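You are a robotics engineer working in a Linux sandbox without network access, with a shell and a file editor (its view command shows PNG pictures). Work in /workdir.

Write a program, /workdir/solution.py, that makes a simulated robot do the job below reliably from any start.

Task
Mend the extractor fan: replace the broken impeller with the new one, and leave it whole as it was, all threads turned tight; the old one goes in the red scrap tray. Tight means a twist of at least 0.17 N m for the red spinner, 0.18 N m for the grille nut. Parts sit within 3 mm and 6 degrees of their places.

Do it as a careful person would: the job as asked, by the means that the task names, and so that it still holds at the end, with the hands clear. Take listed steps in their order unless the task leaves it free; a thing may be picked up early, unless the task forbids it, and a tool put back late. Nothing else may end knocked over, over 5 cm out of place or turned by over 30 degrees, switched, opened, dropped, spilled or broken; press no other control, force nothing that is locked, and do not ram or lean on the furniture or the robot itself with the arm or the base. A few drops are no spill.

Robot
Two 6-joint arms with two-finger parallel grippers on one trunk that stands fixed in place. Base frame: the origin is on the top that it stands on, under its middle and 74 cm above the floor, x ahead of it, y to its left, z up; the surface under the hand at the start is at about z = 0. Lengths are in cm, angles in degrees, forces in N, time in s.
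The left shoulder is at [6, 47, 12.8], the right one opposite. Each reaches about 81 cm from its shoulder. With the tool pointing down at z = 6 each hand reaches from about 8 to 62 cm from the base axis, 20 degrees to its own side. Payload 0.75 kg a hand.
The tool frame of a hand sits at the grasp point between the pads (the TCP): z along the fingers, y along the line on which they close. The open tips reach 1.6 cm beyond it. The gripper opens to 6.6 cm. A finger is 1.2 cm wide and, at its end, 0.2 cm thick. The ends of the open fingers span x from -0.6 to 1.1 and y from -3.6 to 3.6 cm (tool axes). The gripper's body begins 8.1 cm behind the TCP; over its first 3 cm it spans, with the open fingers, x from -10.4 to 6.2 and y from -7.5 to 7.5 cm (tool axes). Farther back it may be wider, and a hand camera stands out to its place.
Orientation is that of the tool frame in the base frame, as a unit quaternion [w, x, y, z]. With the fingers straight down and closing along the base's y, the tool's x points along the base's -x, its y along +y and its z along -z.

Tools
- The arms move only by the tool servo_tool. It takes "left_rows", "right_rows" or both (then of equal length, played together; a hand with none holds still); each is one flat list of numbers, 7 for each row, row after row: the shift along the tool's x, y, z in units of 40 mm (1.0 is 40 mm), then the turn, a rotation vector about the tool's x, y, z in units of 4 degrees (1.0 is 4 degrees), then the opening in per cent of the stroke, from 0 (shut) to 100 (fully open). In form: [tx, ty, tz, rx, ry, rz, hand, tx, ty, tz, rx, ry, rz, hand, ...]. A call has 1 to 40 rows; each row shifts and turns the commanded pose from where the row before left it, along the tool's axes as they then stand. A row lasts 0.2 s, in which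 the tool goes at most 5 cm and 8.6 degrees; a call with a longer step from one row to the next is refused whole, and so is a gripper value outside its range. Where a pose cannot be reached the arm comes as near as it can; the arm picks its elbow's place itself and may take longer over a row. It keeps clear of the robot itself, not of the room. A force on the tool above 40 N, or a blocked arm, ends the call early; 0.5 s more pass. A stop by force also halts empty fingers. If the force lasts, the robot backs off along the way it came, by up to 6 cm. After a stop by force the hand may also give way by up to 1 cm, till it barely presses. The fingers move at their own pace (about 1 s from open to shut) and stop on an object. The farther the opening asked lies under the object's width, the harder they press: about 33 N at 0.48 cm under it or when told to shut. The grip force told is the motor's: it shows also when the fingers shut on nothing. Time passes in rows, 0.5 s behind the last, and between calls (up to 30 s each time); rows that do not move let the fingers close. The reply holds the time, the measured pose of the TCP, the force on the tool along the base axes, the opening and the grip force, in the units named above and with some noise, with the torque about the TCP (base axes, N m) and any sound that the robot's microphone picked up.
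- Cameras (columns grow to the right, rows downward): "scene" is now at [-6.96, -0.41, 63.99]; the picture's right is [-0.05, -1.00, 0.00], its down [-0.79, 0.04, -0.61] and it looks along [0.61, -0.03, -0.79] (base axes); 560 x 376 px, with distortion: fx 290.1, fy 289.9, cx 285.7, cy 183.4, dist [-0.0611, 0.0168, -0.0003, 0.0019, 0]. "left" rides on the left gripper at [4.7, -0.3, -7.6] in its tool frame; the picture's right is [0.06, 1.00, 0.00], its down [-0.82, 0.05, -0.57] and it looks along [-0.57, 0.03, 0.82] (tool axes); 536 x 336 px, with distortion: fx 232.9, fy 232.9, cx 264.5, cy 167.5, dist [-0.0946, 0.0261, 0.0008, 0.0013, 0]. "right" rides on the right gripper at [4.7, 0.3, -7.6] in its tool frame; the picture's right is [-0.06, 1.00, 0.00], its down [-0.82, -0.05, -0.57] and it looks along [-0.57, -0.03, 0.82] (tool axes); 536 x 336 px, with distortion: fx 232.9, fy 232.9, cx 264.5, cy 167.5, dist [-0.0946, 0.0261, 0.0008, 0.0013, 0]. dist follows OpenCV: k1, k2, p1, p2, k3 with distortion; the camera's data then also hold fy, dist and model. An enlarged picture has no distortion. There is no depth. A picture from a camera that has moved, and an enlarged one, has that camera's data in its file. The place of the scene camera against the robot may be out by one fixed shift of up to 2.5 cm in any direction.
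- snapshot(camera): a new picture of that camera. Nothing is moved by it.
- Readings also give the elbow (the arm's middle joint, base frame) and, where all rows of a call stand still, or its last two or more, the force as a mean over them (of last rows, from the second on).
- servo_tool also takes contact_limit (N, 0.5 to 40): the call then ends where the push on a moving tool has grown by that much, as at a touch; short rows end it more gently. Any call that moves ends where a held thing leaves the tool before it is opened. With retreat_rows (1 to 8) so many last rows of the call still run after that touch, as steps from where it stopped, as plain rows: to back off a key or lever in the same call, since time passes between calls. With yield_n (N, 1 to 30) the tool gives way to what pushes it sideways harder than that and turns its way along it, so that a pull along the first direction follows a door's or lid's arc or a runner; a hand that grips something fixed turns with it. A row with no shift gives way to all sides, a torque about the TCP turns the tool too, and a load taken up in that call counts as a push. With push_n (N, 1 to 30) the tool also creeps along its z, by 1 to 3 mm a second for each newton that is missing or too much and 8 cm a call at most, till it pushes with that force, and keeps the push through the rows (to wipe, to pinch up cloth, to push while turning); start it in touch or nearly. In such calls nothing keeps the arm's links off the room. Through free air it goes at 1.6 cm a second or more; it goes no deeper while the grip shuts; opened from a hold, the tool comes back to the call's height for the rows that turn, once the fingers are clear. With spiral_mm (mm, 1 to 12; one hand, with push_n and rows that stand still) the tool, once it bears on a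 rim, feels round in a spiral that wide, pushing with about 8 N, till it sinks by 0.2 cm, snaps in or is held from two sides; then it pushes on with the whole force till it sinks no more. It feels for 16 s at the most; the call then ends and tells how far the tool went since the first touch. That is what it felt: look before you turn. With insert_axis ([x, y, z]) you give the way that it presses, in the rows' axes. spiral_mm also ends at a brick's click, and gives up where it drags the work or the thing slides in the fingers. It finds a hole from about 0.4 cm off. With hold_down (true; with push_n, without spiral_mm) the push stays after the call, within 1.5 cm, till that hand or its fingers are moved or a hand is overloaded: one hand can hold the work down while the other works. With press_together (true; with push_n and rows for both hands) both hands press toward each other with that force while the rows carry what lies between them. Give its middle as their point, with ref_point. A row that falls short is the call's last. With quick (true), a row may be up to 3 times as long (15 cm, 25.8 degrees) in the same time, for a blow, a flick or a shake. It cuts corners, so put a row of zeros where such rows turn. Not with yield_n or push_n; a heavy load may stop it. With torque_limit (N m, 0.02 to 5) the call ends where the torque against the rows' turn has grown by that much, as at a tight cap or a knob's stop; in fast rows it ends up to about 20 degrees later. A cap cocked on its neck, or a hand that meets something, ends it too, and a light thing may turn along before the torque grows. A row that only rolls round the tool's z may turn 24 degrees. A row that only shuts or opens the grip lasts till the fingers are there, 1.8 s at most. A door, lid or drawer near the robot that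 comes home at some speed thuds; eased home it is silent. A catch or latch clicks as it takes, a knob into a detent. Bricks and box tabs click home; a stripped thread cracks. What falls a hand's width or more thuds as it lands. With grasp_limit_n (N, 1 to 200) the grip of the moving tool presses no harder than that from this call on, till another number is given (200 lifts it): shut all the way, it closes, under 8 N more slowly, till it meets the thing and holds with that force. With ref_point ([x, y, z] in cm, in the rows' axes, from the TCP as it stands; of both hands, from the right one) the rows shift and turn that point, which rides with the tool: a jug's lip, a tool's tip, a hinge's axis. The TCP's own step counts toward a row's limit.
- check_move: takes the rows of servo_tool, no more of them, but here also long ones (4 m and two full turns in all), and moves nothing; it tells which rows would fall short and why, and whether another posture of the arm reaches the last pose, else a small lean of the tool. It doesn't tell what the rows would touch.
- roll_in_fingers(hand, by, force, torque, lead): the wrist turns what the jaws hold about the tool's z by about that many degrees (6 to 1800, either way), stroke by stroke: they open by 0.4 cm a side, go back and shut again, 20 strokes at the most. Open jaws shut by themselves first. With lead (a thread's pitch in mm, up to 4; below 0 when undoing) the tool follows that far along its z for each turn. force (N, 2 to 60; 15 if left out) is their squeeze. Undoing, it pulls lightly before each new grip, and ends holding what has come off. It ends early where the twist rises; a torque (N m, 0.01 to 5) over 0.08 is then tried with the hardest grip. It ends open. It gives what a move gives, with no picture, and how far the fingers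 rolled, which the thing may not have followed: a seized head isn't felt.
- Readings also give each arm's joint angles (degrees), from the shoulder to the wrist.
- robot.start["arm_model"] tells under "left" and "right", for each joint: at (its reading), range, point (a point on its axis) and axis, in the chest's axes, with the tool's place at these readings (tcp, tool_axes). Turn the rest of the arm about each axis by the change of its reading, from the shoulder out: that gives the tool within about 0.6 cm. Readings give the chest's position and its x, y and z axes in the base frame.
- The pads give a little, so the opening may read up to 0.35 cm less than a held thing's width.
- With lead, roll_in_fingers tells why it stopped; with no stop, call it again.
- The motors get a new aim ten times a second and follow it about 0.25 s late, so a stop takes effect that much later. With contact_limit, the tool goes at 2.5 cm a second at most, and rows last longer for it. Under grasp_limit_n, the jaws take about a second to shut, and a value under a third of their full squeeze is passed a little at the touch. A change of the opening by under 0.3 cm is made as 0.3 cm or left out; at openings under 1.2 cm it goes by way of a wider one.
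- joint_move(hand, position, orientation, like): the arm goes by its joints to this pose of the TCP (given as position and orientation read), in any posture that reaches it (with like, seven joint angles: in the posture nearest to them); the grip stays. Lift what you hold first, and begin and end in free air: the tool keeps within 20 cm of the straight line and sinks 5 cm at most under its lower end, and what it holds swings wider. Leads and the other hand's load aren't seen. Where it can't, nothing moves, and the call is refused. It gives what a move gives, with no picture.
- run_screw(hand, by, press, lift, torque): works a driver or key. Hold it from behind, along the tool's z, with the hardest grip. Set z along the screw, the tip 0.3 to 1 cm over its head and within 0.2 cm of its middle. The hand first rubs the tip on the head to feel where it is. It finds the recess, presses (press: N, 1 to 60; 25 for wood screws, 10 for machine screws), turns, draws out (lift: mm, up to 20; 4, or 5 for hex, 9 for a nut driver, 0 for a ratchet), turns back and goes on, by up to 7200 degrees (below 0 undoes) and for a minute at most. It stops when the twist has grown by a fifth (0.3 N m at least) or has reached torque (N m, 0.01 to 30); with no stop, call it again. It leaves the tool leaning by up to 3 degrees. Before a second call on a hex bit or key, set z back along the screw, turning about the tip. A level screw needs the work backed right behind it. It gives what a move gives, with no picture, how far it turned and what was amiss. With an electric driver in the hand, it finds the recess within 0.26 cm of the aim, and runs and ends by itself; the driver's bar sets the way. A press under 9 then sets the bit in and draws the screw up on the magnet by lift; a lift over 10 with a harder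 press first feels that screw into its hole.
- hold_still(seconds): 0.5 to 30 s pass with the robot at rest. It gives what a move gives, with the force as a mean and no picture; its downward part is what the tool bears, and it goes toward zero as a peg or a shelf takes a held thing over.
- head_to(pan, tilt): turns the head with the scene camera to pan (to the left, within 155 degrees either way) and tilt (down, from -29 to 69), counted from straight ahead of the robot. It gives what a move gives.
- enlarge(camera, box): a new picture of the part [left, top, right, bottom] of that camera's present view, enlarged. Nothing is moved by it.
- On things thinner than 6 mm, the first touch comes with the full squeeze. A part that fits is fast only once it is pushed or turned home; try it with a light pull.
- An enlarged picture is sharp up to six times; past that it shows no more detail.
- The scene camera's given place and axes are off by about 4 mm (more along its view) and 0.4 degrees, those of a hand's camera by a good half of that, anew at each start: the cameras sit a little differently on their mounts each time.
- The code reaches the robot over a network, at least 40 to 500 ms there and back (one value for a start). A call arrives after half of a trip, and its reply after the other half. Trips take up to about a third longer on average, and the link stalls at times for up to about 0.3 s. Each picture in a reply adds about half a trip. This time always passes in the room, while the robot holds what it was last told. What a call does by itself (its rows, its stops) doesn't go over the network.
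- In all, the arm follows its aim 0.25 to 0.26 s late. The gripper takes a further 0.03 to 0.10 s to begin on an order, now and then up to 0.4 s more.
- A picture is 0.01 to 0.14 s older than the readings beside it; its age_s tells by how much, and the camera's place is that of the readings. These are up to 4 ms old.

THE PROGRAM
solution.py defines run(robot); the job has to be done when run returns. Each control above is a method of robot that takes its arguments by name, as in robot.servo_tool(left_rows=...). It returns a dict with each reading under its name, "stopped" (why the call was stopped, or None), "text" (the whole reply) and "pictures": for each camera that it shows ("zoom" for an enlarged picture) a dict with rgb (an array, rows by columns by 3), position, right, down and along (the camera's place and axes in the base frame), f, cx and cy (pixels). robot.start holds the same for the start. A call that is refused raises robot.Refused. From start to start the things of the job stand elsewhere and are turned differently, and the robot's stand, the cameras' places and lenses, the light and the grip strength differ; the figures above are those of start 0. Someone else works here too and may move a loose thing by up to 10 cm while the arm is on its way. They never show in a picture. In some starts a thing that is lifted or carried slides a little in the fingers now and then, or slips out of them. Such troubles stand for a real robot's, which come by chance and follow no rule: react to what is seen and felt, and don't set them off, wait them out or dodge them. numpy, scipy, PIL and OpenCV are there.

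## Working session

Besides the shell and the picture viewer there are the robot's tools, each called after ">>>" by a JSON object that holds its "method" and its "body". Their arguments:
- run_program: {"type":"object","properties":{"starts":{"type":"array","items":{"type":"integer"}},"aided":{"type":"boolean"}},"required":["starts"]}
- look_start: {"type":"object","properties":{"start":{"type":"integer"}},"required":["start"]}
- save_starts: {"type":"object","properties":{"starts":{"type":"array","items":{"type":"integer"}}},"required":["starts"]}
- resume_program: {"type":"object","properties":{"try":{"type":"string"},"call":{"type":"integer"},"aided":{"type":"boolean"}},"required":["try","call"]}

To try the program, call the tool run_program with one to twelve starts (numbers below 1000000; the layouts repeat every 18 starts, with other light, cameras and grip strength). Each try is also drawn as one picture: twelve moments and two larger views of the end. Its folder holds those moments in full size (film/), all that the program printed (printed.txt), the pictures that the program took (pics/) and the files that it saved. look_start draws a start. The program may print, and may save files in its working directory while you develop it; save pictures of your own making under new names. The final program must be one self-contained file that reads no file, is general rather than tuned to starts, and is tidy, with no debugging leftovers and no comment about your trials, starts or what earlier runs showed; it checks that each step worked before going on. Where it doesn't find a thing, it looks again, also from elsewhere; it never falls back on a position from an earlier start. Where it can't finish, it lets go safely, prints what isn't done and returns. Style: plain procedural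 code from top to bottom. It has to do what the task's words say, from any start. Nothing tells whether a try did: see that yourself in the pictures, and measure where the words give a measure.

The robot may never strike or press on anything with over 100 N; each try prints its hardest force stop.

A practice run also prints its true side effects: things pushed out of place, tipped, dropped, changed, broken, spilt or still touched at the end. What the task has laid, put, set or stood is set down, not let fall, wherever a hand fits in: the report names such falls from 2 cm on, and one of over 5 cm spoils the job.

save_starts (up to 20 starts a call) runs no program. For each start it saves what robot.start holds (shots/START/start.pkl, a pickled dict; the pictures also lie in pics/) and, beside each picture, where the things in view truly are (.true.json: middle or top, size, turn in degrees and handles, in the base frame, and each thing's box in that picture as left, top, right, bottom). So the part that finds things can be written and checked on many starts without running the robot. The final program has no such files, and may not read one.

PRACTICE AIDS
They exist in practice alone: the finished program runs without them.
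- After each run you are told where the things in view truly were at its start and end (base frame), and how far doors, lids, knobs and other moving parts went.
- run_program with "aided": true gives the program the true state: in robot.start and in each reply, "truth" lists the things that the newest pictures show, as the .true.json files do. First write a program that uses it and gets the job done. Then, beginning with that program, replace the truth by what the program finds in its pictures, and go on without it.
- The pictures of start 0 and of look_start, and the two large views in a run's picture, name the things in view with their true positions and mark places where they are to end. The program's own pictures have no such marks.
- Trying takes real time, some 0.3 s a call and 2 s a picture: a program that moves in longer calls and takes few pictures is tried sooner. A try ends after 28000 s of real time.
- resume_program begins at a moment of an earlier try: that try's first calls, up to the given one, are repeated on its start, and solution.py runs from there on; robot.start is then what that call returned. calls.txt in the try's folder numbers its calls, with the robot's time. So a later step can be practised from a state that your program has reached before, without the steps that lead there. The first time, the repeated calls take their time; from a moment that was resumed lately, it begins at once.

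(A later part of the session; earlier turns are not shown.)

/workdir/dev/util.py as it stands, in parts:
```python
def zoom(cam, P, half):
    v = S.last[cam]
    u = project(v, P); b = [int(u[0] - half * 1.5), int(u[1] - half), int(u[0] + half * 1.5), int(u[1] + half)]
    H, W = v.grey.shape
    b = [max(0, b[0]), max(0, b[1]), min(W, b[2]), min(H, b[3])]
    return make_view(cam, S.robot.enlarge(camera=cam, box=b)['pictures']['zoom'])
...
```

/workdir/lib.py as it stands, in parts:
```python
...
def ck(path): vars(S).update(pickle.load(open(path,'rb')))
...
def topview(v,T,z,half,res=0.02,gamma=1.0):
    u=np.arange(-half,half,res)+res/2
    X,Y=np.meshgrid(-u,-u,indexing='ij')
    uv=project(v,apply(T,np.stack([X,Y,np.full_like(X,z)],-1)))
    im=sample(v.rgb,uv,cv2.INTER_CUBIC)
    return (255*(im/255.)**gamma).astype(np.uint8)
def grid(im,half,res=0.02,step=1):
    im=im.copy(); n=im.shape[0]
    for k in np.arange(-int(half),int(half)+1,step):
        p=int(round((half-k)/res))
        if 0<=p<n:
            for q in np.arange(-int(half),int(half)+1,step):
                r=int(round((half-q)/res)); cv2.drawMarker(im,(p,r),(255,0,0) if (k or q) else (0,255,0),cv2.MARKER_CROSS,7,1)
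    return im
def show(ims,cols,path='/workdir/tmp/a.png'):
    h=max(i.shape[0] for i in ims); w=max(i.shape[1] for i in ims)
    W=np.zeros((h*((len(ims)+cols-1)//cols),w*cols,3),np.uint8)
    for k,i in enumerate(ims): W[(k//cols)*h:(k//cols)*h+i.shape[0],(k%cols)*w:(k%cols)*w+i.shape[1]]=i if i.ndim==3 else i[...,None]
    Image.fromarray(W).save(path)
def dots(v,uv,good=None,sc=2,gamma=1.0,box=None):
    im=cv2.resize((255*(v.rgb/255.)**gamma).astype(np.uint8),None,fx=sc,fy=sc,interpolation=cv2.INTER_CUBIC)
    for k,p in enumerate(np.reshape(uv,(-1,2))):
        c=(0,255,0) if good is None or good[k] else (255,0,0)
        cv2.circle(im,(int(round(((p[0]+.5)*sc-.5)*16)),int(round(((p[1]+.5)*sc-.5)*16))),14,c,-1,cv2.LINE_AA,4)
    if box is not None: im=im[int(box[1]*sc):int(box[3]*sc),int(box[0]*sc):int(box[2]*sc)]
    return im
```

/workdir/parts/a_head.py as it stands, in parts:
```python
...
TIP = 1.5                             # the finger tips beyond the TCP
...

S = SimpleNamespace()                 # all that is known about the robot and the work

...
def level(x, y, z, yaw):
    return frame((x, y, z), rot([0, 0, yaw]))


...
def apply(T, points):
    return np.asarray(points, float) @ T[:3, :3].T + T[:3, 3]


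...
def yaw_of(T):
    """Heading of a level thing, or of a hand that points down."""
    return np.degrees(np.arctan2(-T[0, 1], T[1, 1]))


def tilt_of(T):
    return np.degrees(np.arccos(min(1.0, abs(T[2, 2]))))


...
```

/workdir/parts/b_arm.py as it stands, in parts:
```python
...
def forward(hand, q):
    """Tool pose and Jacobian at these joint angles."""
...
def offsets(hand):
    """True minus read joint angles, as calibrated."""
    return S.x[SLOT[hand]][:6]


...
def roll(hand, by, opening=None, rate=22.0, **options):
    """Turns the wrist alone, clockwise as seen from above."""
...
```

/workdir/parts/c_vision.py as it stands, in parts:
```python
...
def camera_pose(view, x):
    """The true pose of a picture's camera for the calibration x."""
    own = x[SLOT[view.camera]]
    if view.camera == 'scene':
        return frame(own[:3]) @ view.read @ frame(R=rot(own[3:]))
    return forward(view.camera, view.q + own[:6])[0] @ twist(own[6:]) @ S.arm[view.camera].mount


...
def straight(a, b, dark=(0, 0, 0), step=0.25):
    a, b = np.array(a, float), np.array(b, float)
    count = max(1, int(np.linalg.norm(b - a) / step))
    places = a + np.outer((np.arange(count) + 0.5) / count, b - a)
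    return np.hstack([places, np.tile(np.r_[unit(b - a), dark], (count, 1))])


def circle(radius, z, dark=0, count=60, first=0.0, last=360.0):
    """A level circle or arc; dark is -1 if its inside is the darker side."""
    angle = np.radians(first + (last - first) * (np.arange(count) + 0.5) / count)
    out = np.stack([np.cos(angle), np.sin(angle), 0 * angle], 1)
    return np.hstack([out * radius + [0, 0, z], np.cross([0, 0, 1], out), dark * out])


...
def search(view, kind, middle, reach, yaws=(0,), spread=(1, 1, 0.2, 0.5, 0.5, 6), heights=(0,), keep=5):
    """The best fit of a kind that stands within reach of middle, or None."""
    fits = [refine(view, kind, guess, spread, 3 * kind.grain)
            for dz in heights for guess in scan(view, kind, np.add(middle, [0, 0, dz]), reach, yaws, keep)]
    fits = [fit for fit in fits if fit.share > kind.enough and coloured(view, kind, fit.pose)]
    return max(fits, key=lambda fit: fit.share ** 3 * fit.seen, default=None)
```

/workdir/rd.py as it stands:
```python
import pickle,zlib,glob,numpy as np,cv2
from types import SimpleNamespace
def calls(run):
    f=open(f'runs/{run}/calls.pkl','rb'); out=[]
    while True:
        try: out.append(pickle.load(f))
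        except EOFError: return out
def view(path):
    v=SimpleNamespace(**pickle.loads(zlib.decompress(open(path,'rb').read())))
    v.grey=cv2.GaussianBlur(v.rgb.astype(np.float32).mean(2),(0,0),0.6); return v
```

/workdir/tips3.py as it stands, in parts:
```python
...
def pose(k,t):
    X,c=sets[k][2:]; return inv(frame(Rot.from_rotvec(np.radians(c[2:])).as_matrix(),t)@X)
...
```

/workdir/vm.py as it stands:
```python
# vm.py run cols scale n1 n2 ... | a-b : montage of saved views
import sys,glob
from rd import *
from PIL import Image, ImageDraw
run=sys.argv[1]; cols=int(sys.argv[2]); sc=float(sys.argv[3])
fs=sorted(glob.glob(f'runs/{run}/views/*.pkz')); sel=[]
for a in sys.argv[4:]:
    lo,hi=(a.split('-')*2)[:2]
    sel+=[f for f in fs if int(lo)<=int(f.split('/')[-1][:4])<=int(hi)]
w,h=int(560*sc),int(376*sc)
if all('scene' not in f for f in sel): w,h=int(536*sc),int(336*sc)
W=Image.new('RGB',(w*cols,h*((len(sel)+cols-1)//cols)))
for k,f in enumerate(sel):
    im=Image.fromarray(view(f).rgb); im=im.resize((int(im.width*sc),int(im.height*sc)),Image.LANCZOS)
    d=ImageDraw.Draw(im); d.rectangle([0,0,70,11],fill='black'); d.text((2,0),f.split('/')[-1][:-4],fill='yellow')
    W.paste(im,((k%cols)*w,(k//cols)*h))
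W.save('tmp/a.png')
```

View /workdir/start0/pics/000_scene.png

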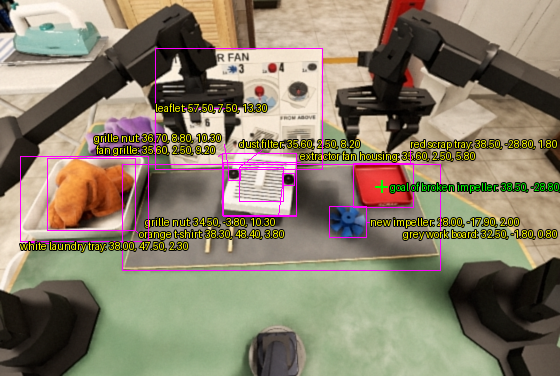

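```bash
cd /workdir && ls runs/002_start0/pics runs/003_start0/pics runs/003_start5/pics | head -60; cat runs/017_start7/printed.txt | cut -c1-260 | tail -30; for r in 010 011 012 013 014; do echo $r; ls runs/${r}_start7/views | tr '\n' ' '; echo; done
```

```text
runs/002_start0/pics:
000_left.json
000_left.png
000_right.json
000_right.png
000_scene.json
000_scene.png
003_scene.json
003_scene.png
004_zoom.json
004_zoom.png
005_zoom.json
005_zoom.png
006_zoom.json
006_zoom.png
007_zoom.json
007_zoom.png
008_zoom.json
008_zoom.png
009_zoom.json
009_zoom.png
010_zoom.json
010_zoom.png
011_zoom.json
011_zoom.png

runs/003_start0/pics:
000_left.json
000_left.png
000_right.json
000_right.png
000_scene.json
000_scene.png
003_left.json
003_left.png
006_left.json
006_left.png
008_left.json
008_left.png
010_left.json
010_left.png
013_left.json
013_left.png
015_left.json
015_left.png
018_left.json
018_left.png
021_left.json
021_left.png
023_left.json
023_left.png
026_left.json
026_left.png
027_zoom.json
027_zoom.png

runs/003_start5/pics:
000_left.json
000_left.png
000_right.json
fan 0.76 120 [23.44  8.89 28.7 ] (40.0, [5.5, 7.0], 0, [0.0, 0.0], [23.4, 9.6, 5.8], -60.0, 0) True 2.18 [ 0.05  0.03 -0.1 ] -0.03
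fan 0.78 122 [23.44  8.89 28.66] (-19.0, [5.6, 7.1], 0, [0.0, 0.0], [23.4, 9.5, 5.8], -60.0, 0) True 2.26 [ 0.06 -0.    0.01] -0.09
fan 0.77 121 [23.41  8.85 29.33] (-81.0, [5.7, 7.2], 0, [0.0, 0.0], [23.3, 9.5, 5.8], -59.0, 0) True 2.15 [ 0.04  0.01 -0.01] -0.11
fan 0.8 125 [23.12  8.95 29.86] (-143.0, [5.8, 7.3], 0, [0.0, 0.0], [23.1, 9.6, 5.8], -59.0, 0) True 2.22 [ 0.09 -0.01 -0.02] -0.05
fan 0.75 114 [23.04  8.96 33.47] (153.0, [5.8, 7.3], 0, [0.0, 0.0], [23.0, 9.6, 5.8], -55.0, 0) True 2.26 [ 0.01  0.01 -0.15] -0.1
fan 0.77 118 [23.06  8.93 33.51] (92.0, [5.8, 7.3], 0, [0.0, 0.0], [23.0, 9.6, 5.8], -55.0, 0) True 2.18 [ 0.06  0.04 -0.09] -0.03
fan 0.77 118 [23.07  8.92 33.52] (32.0, [5.8, 7.3], 0, [0.0, 0.0], [23.0, 9.6, 5.8], -55.0, 0) True 2.22 [ 0.07  0.06 -0.03] -0.02
fan 0.78 121 [23.06  8.9  33.52] (-29.0, [5.8, 7.3], 0, [0.0, 0.0], [23.0, 9.6, 5.8], -55.0, 0) True 2.26 [-0.01  0.03 -0.04] -0.01
CK spin2 395 t 582.9
(-90.0, [6.4, 7.9], 0, [0.0, 0.0], [23.0, 9.6, 5.8], -55.0, 0)
(-90.0, [7.4, 8.9], 0, [0.3, -0.1], [23.0, 9.6, 5.8], -55.0, 0)
(-90.0, [10.9, 12.4], 0, [0.0, 0.0], [23.0, 9.6, 5.8], -55.0, 0)
parked [-0.02  0.1  -0.21  0.08 -0.24 -0.08]
   T red spinner [12.5, 32.3, 1.1] 129.0 20;
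fan 1.0 198 [23.04  8.79 33.7 ] fan 0.94 161 [23.07  8.86 33.51] (0.0, [2.9, 5.5], 0, [-0.4, -0.3], [23.0, 9.6, 5.8], -55.0, 0)
3.08
CK imp0 437 t 638.8
(-1.0, [3.5, 6.1], 0, [-0.4, -0.4], [23.0, 9.6, 5.8], -55.0, 0) [ 0.09 -0.05 -0.04]
(-1.0, [4.4, 7.0], 0, [-0.3, -0.3], [23.0, 9.6, 5.8], -55.0, 0) [ 0.07 -0.16  0.06]
(-1.0, [5.8, 8.5], 0, [-0.3, -0.4], [23.0, 9.6, 5.8], -55.0, 0) [ 0.02 -0.08  0.12]
(-1.0, [11.0, 13.6], 0, [-0.4, -0.4], [23.0, 9.6, 5.8], -55.0, 0) [ 0.12 -0.04 -0.01]
parked [-0.09  0.16  0.11  0.32 -0.06  0.06]
   T broken impeller [20.2, -2.9, 2.0] -180.0 0;
fan 0.92 185 [22.65  8.01 28.38] fan 0.96 229 [22.62  8.07 28.54] fan 0.88 197 [22.57  8.09 28.21] [{'name': 'new impeller', 'centre': [34.5, -10.2, 2.0], 'size': [8.7, 8.6, 2.6], 'yaw': 156.0, 'tilt': 0, 'foot_top_z': [0.7, 3.3]}, {'name': 'broken impeller', 
CK empty 488 t 704.7
010
0002_scene.pkz 0003_scene.pkz 0007_left.pkz 0010_left.pkz 0013_left.pkz 0016_left.pkz 0019_left.pkz 0022_left.pkz 0025_left.pkz 0088_left.pkz 0091_left.pkz 0099_left.pkz 0103_left.pkz 0172_left.pkz 0175_left.pkz 0182_left.pkz 0186_left.pkz 0190_left.pkz 0202_left.pkz 0205_left.pkz 0208_left.pkz 0211_left.pkz 0214_left.pkz 0217_left.pkz 0225_left.pkz 0229_left.pkz 0232_left.pkz 0233_scene.pkz 0235_scene.pkz 0236_scene.pkz 
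011
0186_left.pkz 0197_left.pkz 0207_left.pkz 0210_left.pkz 0213_left.pkz 0216_left.pkz 0219_left.pkz 0222_left.pkz 0232_left.pkz 0236_left.pkz 0239_left.pkz 0240_left.pkz 0242_scene.pkz 0243_scene.pkz 
012
0246_left.pkz 0253_left.pkz 0263_left.pkz 0266_left.pkz 0269_left.pkz 0272_left.pkz 0275_left.pkz 
013
0246_left.pkz 0252_left.pkz 0258_left.pkz 0264_left.pkz 0272_left.pkz 0276_left.pkz 0277_left.pkz 0280_left.pkz 0281_left.pkz 0284_left.pkz 0285_left.pkz 0288_left.pkz 0289_left.pkz 0292_left.pkz 0293_left.pkz 0295_scene.pkz 0296_scene.pkz 
014
0299_left.pkz 0307_left.pkz 0314_left.pkz 0317_left.pkz 0336_left.pkz 
```

```bash
cd /workdir && python3 - <<'E'
from PIL import Image
import glob
W=Image.new('RGB',(6*260,3*190))
for s in range(18):
    im=Image.open(glob.glob(f'shots/{s}/pics/*scene.png')[0])
    W.paste(im.crop((120,20,440,254)).resize((260,190),Image.LANCZOS),((s%6)*260,(s//6)*190))
W.save('tmp/a.png')
E
```

```text
(no output)
```

```bash
cd /workdir && python3 - <<'E'
from PIL import Image
import glob
fs=sorted(glob.glob('runs/002_start0/pics/*zoom.png'))
ims=[Image.open(f) for f in fs]
print([i.size for i in ims])
W=Image.new('RGB',(3*560,3*376))
for k,i in enumerate(ims): W.paste(i.resize((560,376)),((k%3)*560,(k//3)*376))
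W.save('tmp/z.png')
E
```

```text
[(560, 375), (560, 375), (560, 375), (560, 375), (560, 375), (560, 375), (560, 375), (560, 375)]
```

View /workdir/tmp/z.png

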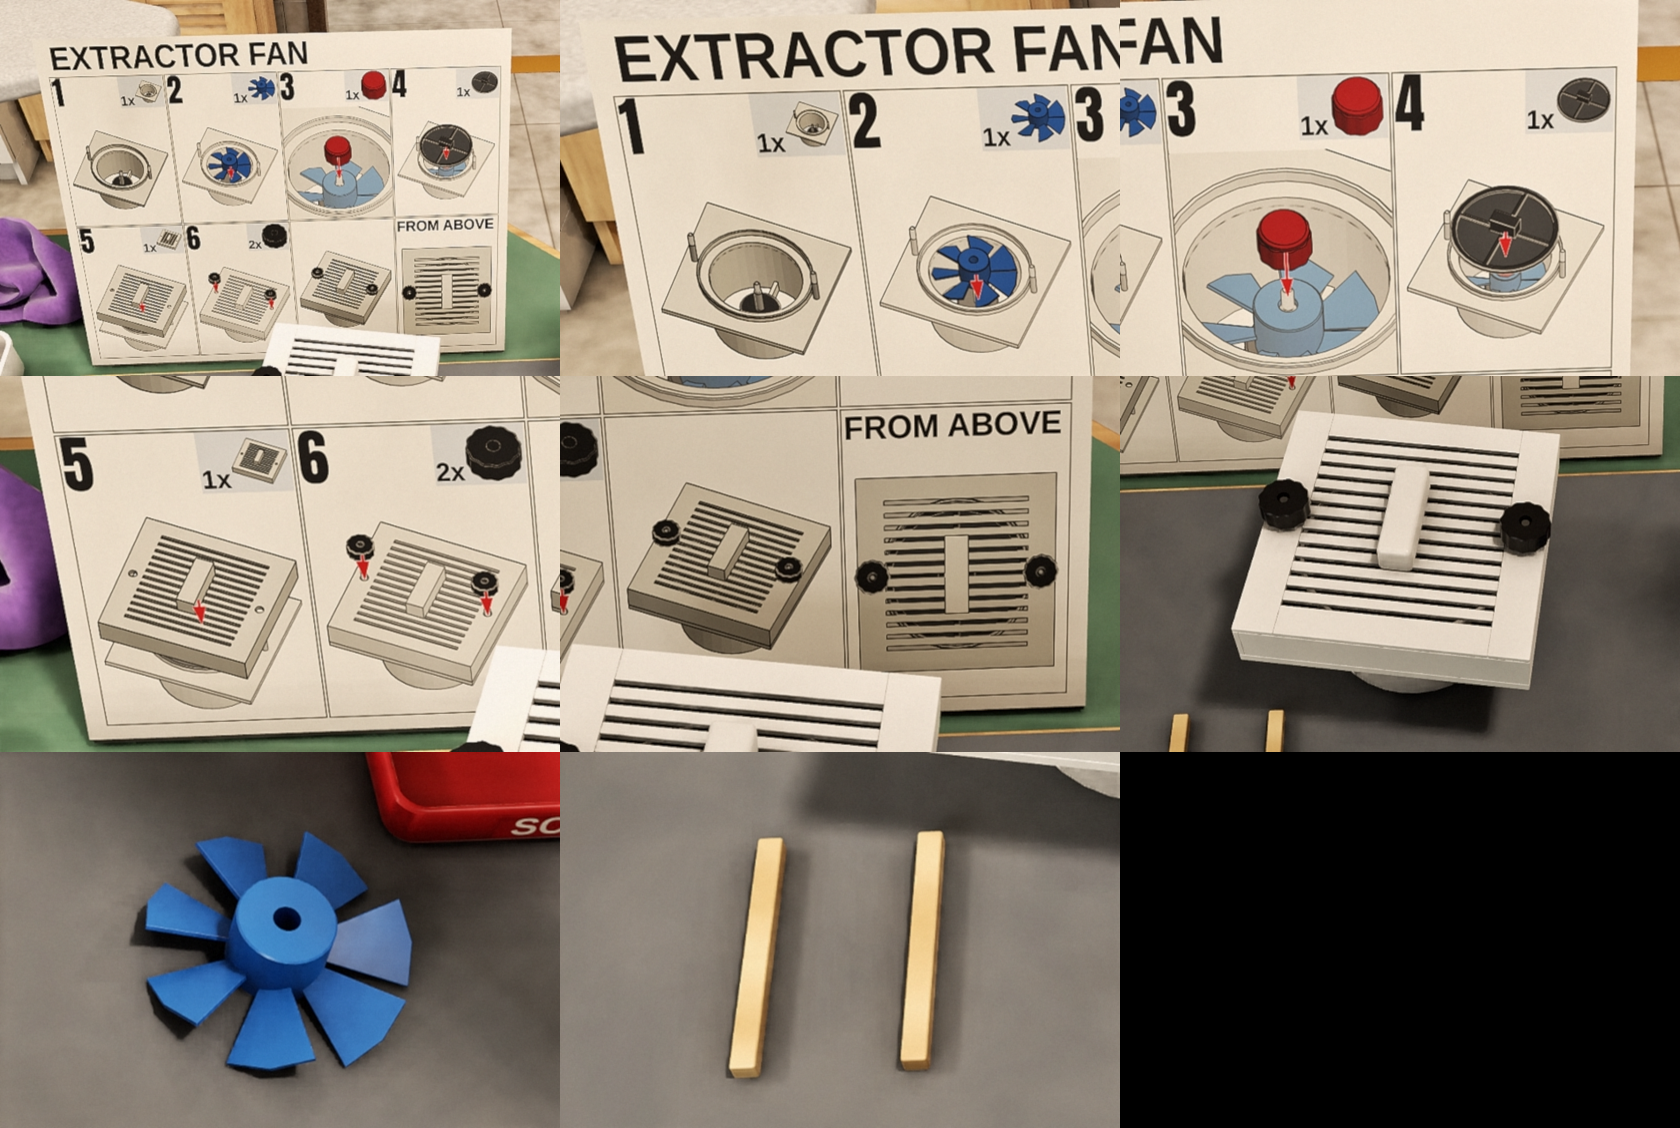

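View /workdir/tmp/a.png

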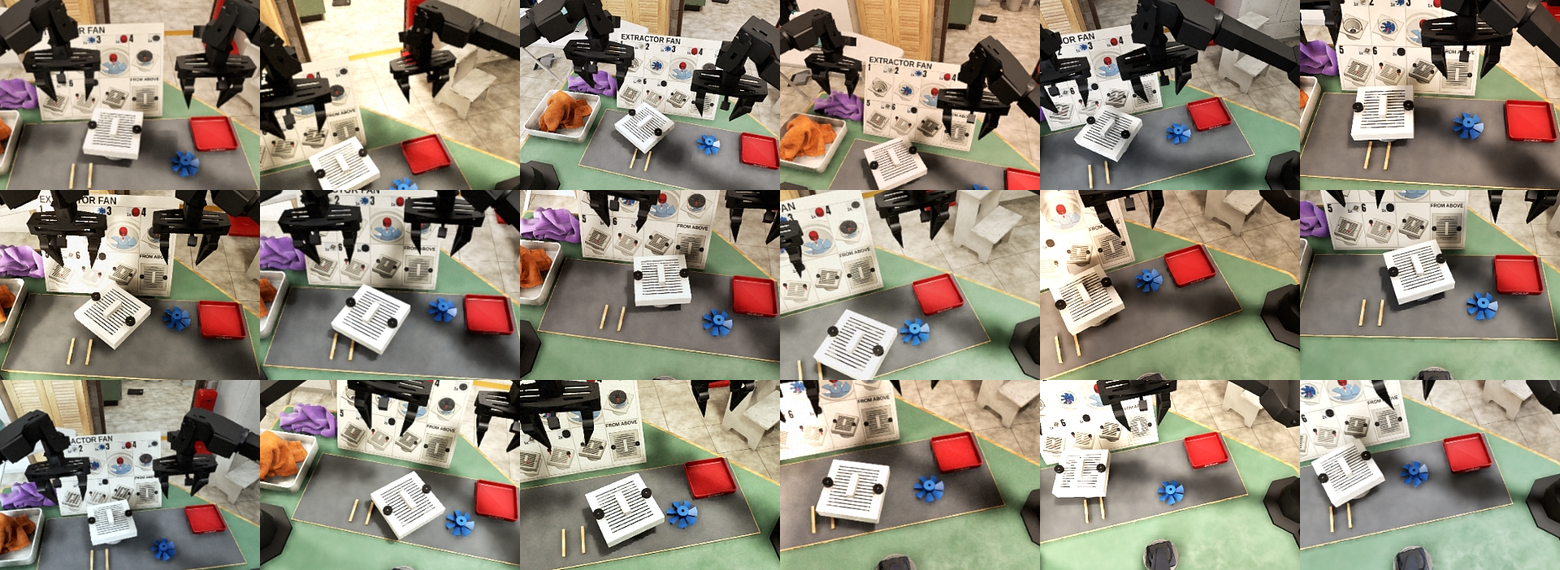

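```bash
cd /workdir && python3 vm.py 017_start7 3 1 404 405 408 415 420 450 471 472 476 && cp tmp/a.png tmp/z.png && python3 vm.py 011_start7 3 1 186 197 210 216 222 232 236 239 240
```

```text
(no output)
```

View /workdir/tmp/z.png

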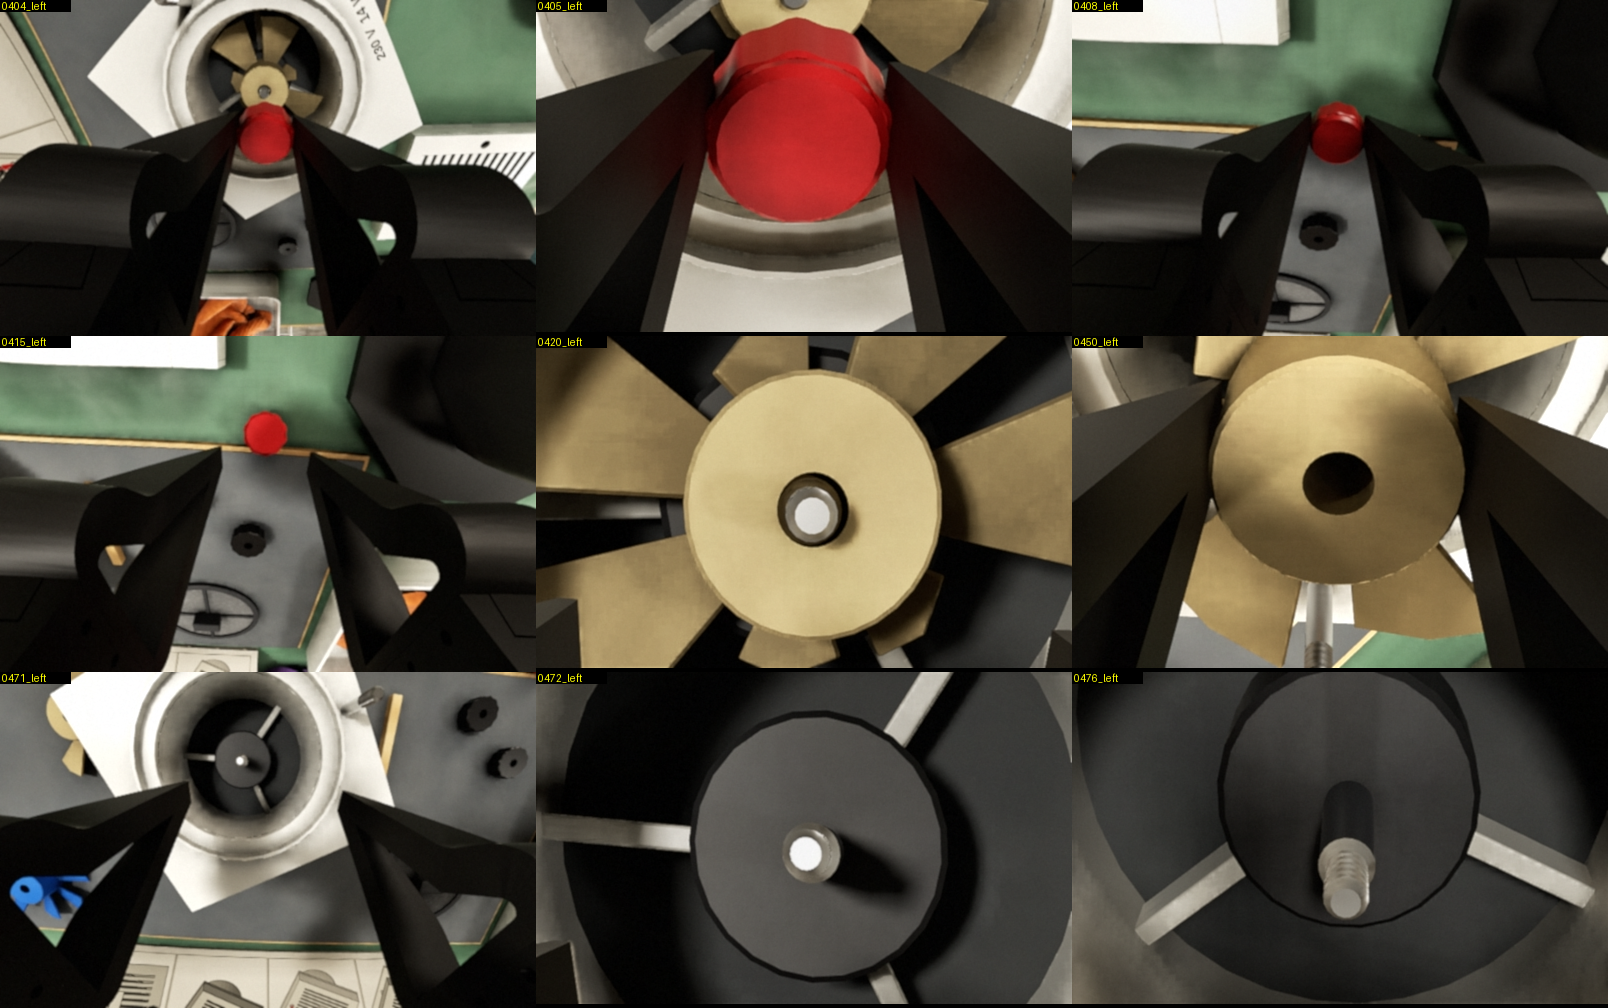

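View /workdir/tmp/a.png

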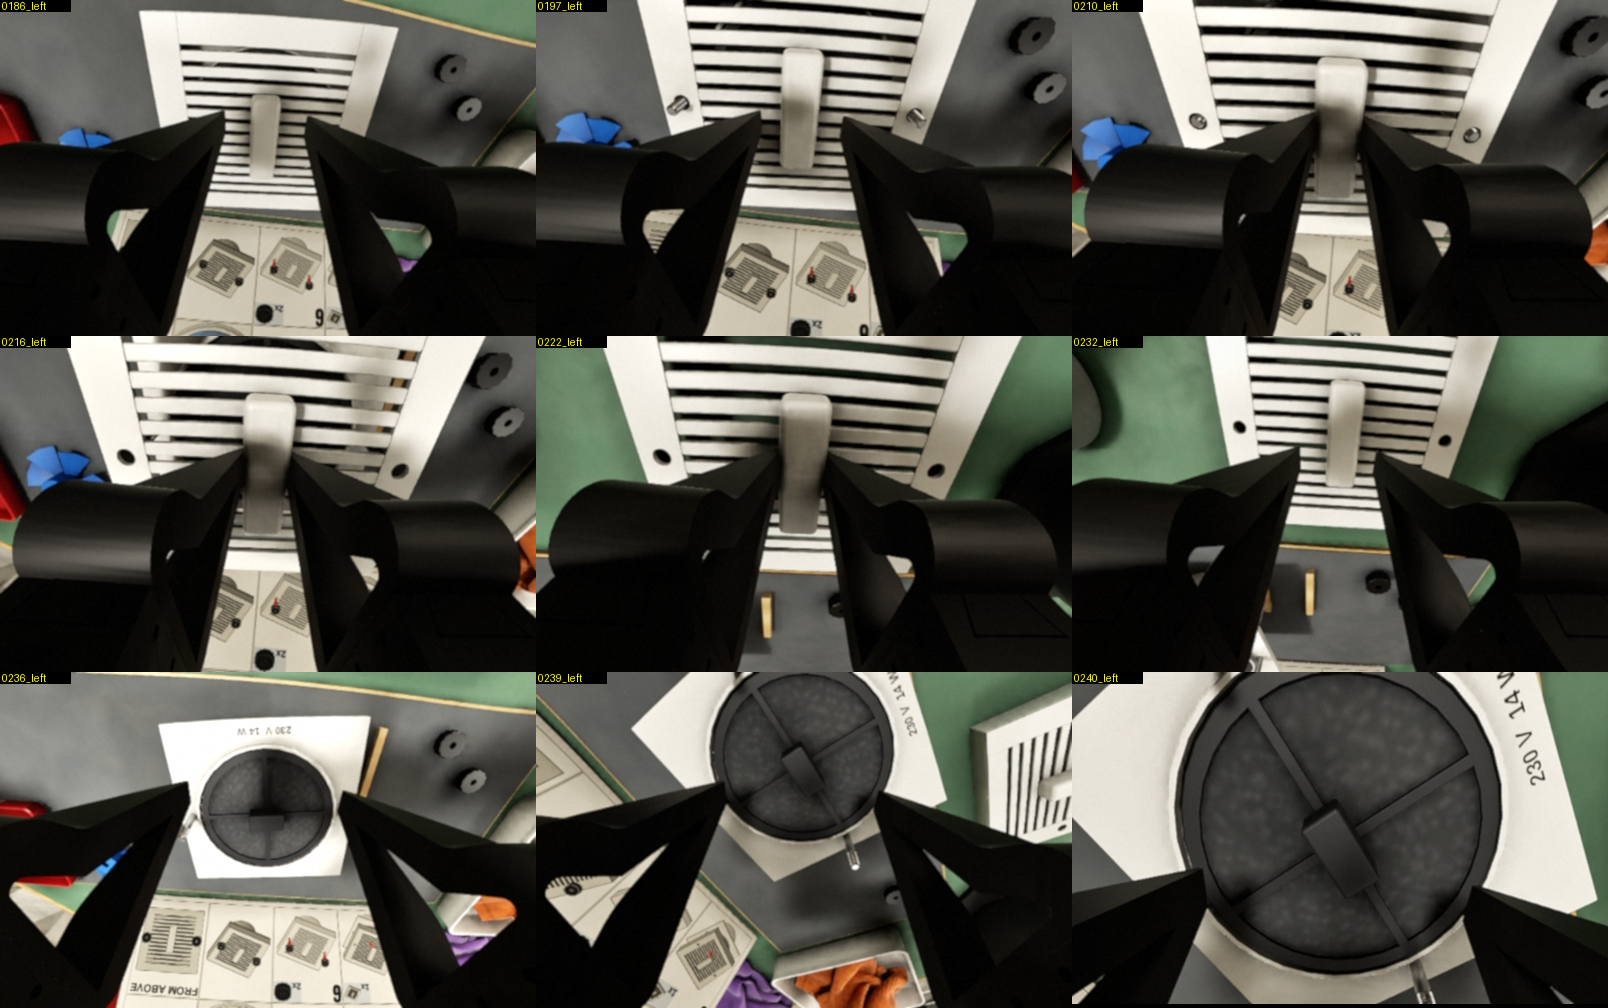

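```bash
cd /workdir && cat >> lib.py <<'E'
def V2(run,n):
    """an old-format view with its own calibration"""
    v=rdview(glob.glob(f'/workdir/runs/{run}/views/{n:04d}_*.pkz')[0]); S.x=v.x.copy(); v.images={}
    if v.camera!='scene' and hasattr(v,'mount'): S.arm[v.camera].mount=v.mount
    v.pose=camera_pose(v,S.x); return v
def tr(v,name): return [o for o in v.truth if name in o['name'] and 'centre' in o]
def FAN(): return level(S.x[30],S.x[31],0,S.x[32])
def TOOL(v): return forward(v.camera,v.q+offsets(v.camera))[0]
E
python3 vm.py 012_start7 3 1 246 253 263 266 272 275 && cp tmp/a.png tmp/z.png && python3 vm.py 013_start7 3 1 258 264 272 276 277 281 295 296 && python3 - <<'E'
import sys; sys.path.insert(0,'/workdir')
from lib import *
ck('runs/013_start7/ck_in.pkl')
ims=[]
for run,n in (('011_start7',240),('011_start7',236),('011_start7',239)):
    v=V2(run,n); ims.append(topview(v,FAN(),7.7,6,0.024,0.5))
for run,n in (('011_start7',240),('011_start7',236),('011_start7',239)):
    v=V2(run,n); ims.append(grid(topview(v,FAN(),9.1,3,0.012,0.5),3,0.012))
show(ims,3,'tmp/y.png')
E
```

```text
(no output)
```

View /workdir/tmp/z.png

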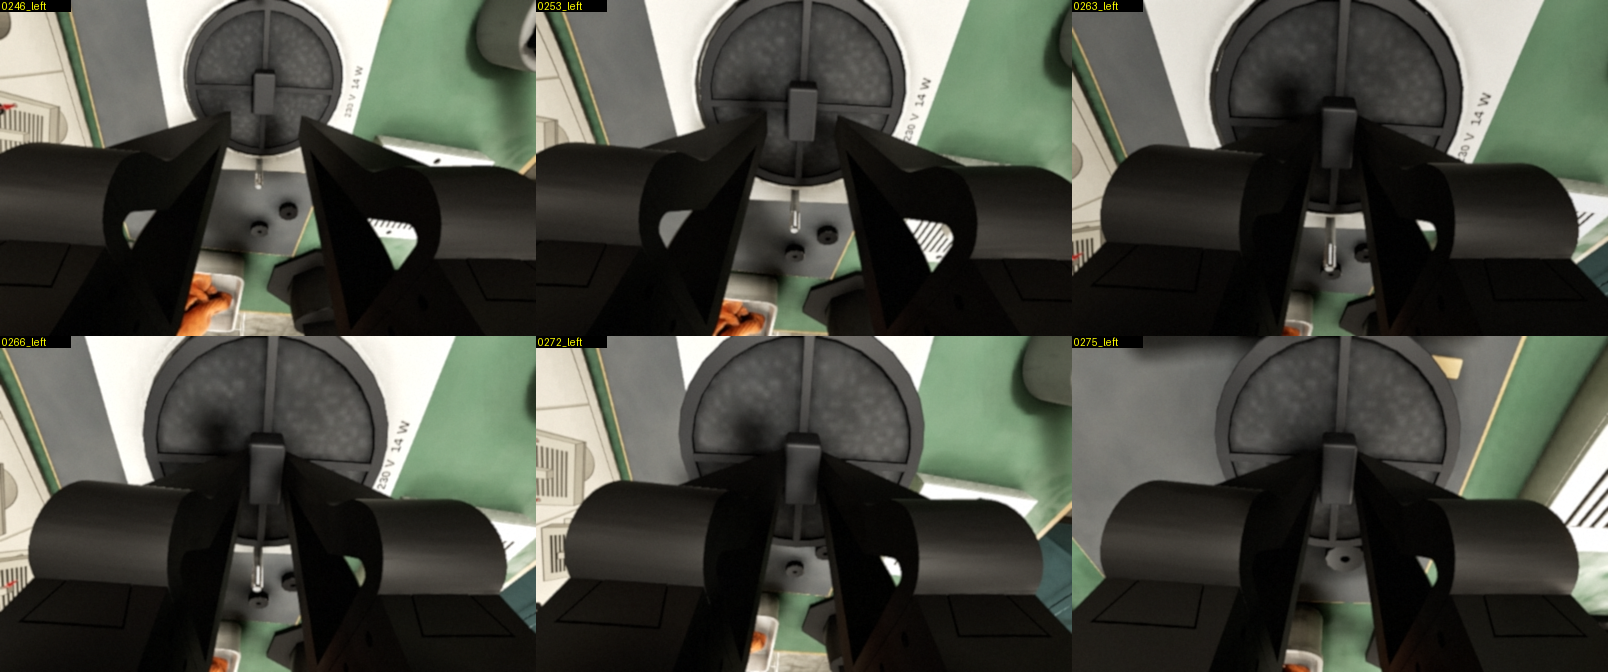

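View /workdir/tmp/y.png

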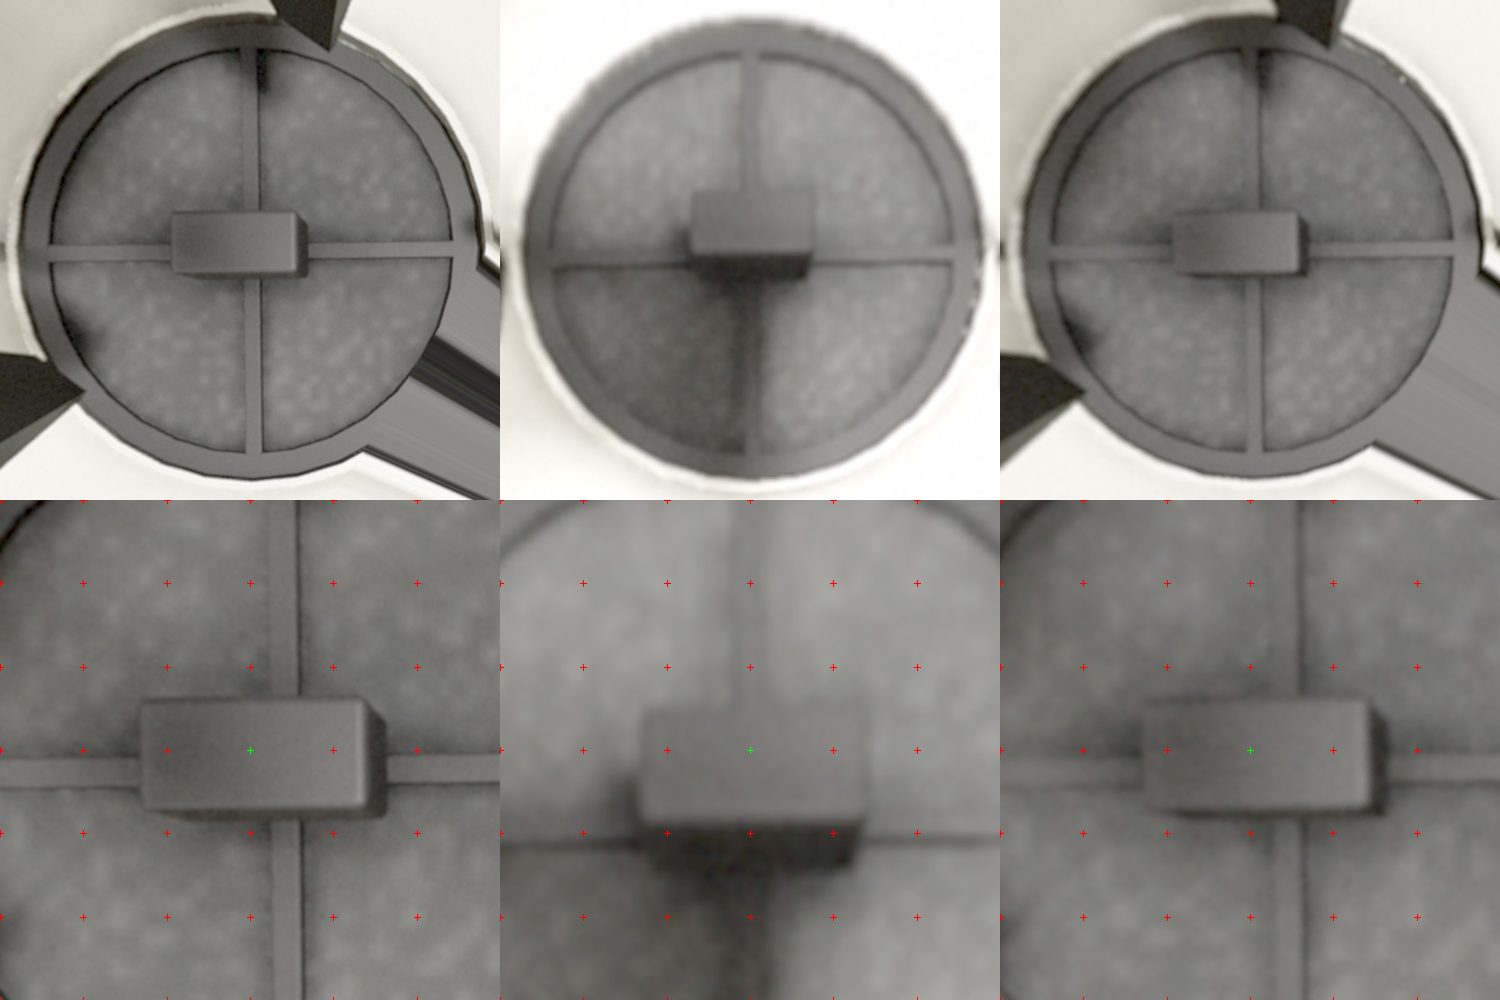

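```bash
cd /workdir
cat > parts/d_models.py <<'E'


# ---------------------------------------------------------------- what the things look like

COLOURS = {'red': 0.2, 'blue': 0.15, 'tan': 0.08}       # from this strength on a thing has the colour


def box(length, width, x=0.0, y=0.0):
    return np.array([[x + a * length / 2, y + b * width / 2, 0] for a, b in ((1, 1), (-1, 1), (-1, -1), (1, -1))])


def disc(radius, x=0.0, y=0.0):
    return circle(radius, 0, count=24)[:, :3] + [x, y, 0]


def polygon_edges(corners, z, step):
    return [straight(a + z * UP, b + z * UP, step=step) for a, b in zip(corners, np.roll(corners, 1, 0))]


def square_edges(eye, half, top, bottom, dark, spared=0.0):
    """A square box's outline: its upper edge, or its lower one where the side shows."""
    edges, end = [], half - 0.3
    for side in (1, -1):
        z = top if side * eye[0] < half else bottom
        edges.append(straight([half * side, -end, z], [half * side, end, z], [side * dark, 0, 0]))
        z = top if side * eye[1] < half else bottom
        edges += [straight([a, half * side, z], [b, half * side, z], [0, side * dark, 0])
                  for a, b in ((-end, -spared), (spared, end))]
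    return edges


def slot_edges(eye, z):
    edges = []
    for x in 0.9356 * np.arange(-6, 7):
        away = 1 if eye[0] < x else -1
        edges += [straight([x - 0.155 * away, 2 * side, z], [x - 0.155 * away, 5 * side, z], [away, 0, 0], 0.5)
                  for side in (1, -1)]
    return edges


def closed_edges(eye):
    return np.vstack(square_edges(eye, 7.5, 9.6, 6.8, 1, 2.5) + slot_edges(eye, 9.59))


def flange_edges(eye):
    return np.vstack(square_edges(eye, 7.5, 7.2, 6.8, 1, 1.0))


def open_edges(eye):
    return np.vstack([flange_edges(eye), circle(4.65, 7.2, -1, 140)])


def grille_edges(eye):
    return np.vstack(square_edges(eye, 7.5, 2.4, 0, 1) + slot_edges(eye, 2.39))


def filter_edges(eye):
    ribs = [straight(np.r_[along * 1.8 + aside, 0.5], np.r_[along * 4.6 + aside, 0.5], step=0.3)
            for along in np.array([[1, 0], [-1, 0], [0, 1], [0, -1]]) for aside in np.outer([0.175, -0.175], along[::-1])]
    return np.vstack([circle(5.48, 0.5, count=80), circle(4.8, 0.5)] + ribs + polygon_edges(box(2.6, 1.3), 1.87, 0.15))


def knob_edges(eye, top, bottom, height, dark):
    """The outline of an upright round thing with these radii."""
    facing = heading(eye)
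    return [circle(top, height, dark, 30, facing + 80, facing + 280), circle(bottom, 0, dark, 24, facing - 80, facing + 80)]


def nut_edges(eye):
    return np.vstack(knob_edges(eye, 1.22, 1.22, 1.4, 0) + [circle(0.3, 1.4, count=16)])


def spinner_edges(eye):
    return np.vstack(knob_edges(eye, 1.15, 1.15, 1.3, -1))


def hub_edges(eye):
    return np.vstack([circle(1.58, 2.6), circle(0.44, 2.6, -1, 30)])


def board_edges(eye):
    return np.vstack(polygon_edges(box(28, 72), 0.75, 0.8))


def tray_edges(eye):
    return np.vstack(square_edges(eye, 6.5, 2.2, 0.2, -1))


def finger_edges(opening):
    edges = []
    for side in (1, -1):
        y = side * opening / 2
        edges += [straight([0, y, TIP], [0.6, y, TIP], [0, side, 0], 0.05),
                  straight([-0.229, y, 1.2], [-0.513, y, -0.5], [1, 0, 0], 0.1),
                  straight([0.846, y + 0.294 * side, 1.3], [1.108, y + 0.954 * side, -0.1], [-1, 0, 0], 0.1)]
    return np.vstack(edges)


def kind_of(edges, outline, height, **more):
    """A kind of thing, with its origin under its middle.

    To see it: the channel that shows its edges, its colour and where it has it (patch), the grain of a search,
    how rough and how faint its edges may be, and the share of them that is enough.
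    To handle it: the TCP's height in a grip, the width that is gripped, whether that may be at any heading (round),
    and how far above its resting place on the fan it meets its stud, shaft or ring (entry).
    To screw it: how far it rises on its thread (travel).
    """
    traits = dict(channel='plain', colour=None, patch=np.zeros((1, 3)), grain=0.15, rough=0.02, faint=4.0, enough=0.7,
                  round=False, travel=0.0, radius=np.linalg.norm(outline, axis=1).max())
    return SimpleNamespace(edges=edges, outline=outline, height=height, **{**traits, **more})


CLOSED_FAN = kind_of(closed_edges, box(15, 15), 9.6)
FILTERED_FAN = kind_of(flange_edges, box(15, 15), 7.2, enough=0.6)
OPEN_FAN = kind_of(open_edges, box(15, 15), 7.2, enough=0.6)
BOARD = kind_of(board_edges, box(28, 72), 0.75, grain=0.35, rough=0.3, enough=0.5)
TRAY = kind_of(tray_edges, box(13, 13), 2.2, channel='red', colour='red', patch=disc(5), grain=0.25, rough=0.2, grip=3.0)
GRILLE = kind_of(grille_edges, box(15, 15), 2.4, enough=0.6, grip=4.2, width=1.72, entry=1.6)
FILTER = kind_of(filter_edges, disc(5.5), 0.5, colour='black', patch=disc(3), rough=0.06, faint=2.0, enough=0.55,
                 grip=2.3, width=1.29, entry=0.5)
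NUT = kind_of(nut_edges, disc(1.3), 1.4, colour='black', patch=disc(0.7) + 1.4 * UP, grain=0.1, rough=0.08,
              round=True, grip=1.8, width=2.4, entry=0.6, travel=0.6)
SPINNER = kind_of(spinner_edges, disc(1.2), 1.5, channel='red', colour='red', patch=disc(0.6) + 1.5 * UP, grain=0.1,
                  rough=0.07, round=True, grip=1.9, width=2.2, entry=0.85, travel=0.33)
OLD_IMPELLER, NEW_IMPELLER = [kind_of(hub_edges, disc(4.4), 2.6, colour=colour, patch=disc(1) + 2.6 * UP, grain=0.1,
                                      rough=0.04, round=True, grip=3.1, width=3.08, entry=3.75)
                              for colour in ('tan', 'blue')]
E
python3 - <<'E'
p='/workdir/parts/a_head.py'; s=open(p).read()
s=s.replace("""S = SimpleNamespace() ""","""UP = np.array([0.0, 0.0, 1.0])

S = SimpleNamespace() """).replace("\n\nUP = ","\nUP = ")
s=s.replace("""def tilt_of(T):""","""def heading(v):
    return np.degrees(np.arctan2(v[1], v[0]))


def tilt_of(T):""")
open(p,'w').write(s)
E
cat > tmp/t1.py <<'E'
import sys,time; sys.path.insert(0,'/workdir')
from lib import *
ck('runs/013_start7/ck_in.pkl')
ims=[]
def T(run,n,kind,mid,reach,yaws=(0,),spread=(1,1,.2,.5,.5,6),name=None):
    v=V2(run,n); t=time.time()
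    if callable(mid): mid=mid(v)
    f=search(v,kind,np.array(mid,float),reach,yaws,spread)
    if f is None: print(run,n,'NONE'); ims.append(v.rgb); return
    print(run,n,round(f.share,2),round(f.seen,2),f.pose[:3,3]-mid,round(yaw_of(f.pose)-S.x[32],1),round(tilt_of(f.pose),1),round(time.time()-t,2))
    ims.append(dots(v,f.uv,f.good,1,0.7))
ff=lambda z:(lambda v:apply(FAN(),[0,0,z]))
for r,n in (('011_start7',236),('011_start7',239),('011_start7',240),('012_start7',246)): T(r,n,FILTER,ff(7.2),1,range(-90,90,3))
for n in (266,275): T('012_start7',n,FILTER,lambda v:apply(TOOL(v),[0,0,2.3]),1,range(-90,90,3))
for n in (404,405): T('017_start7',n,SPINNER,lambda v:apply(TOOL(v),[0,0,1.9]),1)
T('017_start7',450,OLD_IMPELLER,lambda v:apply(TOOL(v),[0,0,3.1]),1)
T('011_start7',222,GRILLE,lambda v:apply(TOOL(v),[0,0,4.2]),1,range(-9,10,3))
T('011_start7',186,NUT,[20.5,31,.7],12)
T('017_start7',415,NUT,[20.5,31,.7],12)
show(ims,3)
E
python3 tmp/t1.py
```

```text
011_start7 236 0.65 0.99 [-0.16 -0.09  0.21] -89.3 0.8 0.25
011_start7 239 0.88 0.88 [-0.03 -0.12  0.23] -89.3 0.9 0.23
011_start7 240 0.85 0.89 [-0.04 -0.09  0.22] -89.4 0.8 0.26
012_start7 246 0.84 0.83 [ 0.01 -0.12  0.25] -89.5 0.6 0.21
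012_start7 266 0.7 0.44 [ 0.08 -0.11 -0.03] -89.9 0.1 0.22
012_start7 275 0.8 0.44 [ 0.06 -0.09 -0.03] -95.2 0.1 0.22
017_start7 404 0.85 0.61 [ 0.06  0.04 -0.07] -33.5 0.0 0.06
017_start7 405 0.97 0.69 [ 0.06 -0.01  0.02] -33.5 0.0 0.07
017_start7 450 0.91 0.77 [ 0.08 -0.05  0.04] -33.5 0.1 0.09
011_start7 222 1.0 0.31 [-0.01  0.03 -0.05] -5.1 0.5 0.11
011_start7 186 0.81 1.0 [ 0.49  0.27 -0.15] -5.0 0.0 0.09
017_start7 415 0.77 1.0 [ 0.61  0.11 -0.13] -33.5 0.0 0.09
```

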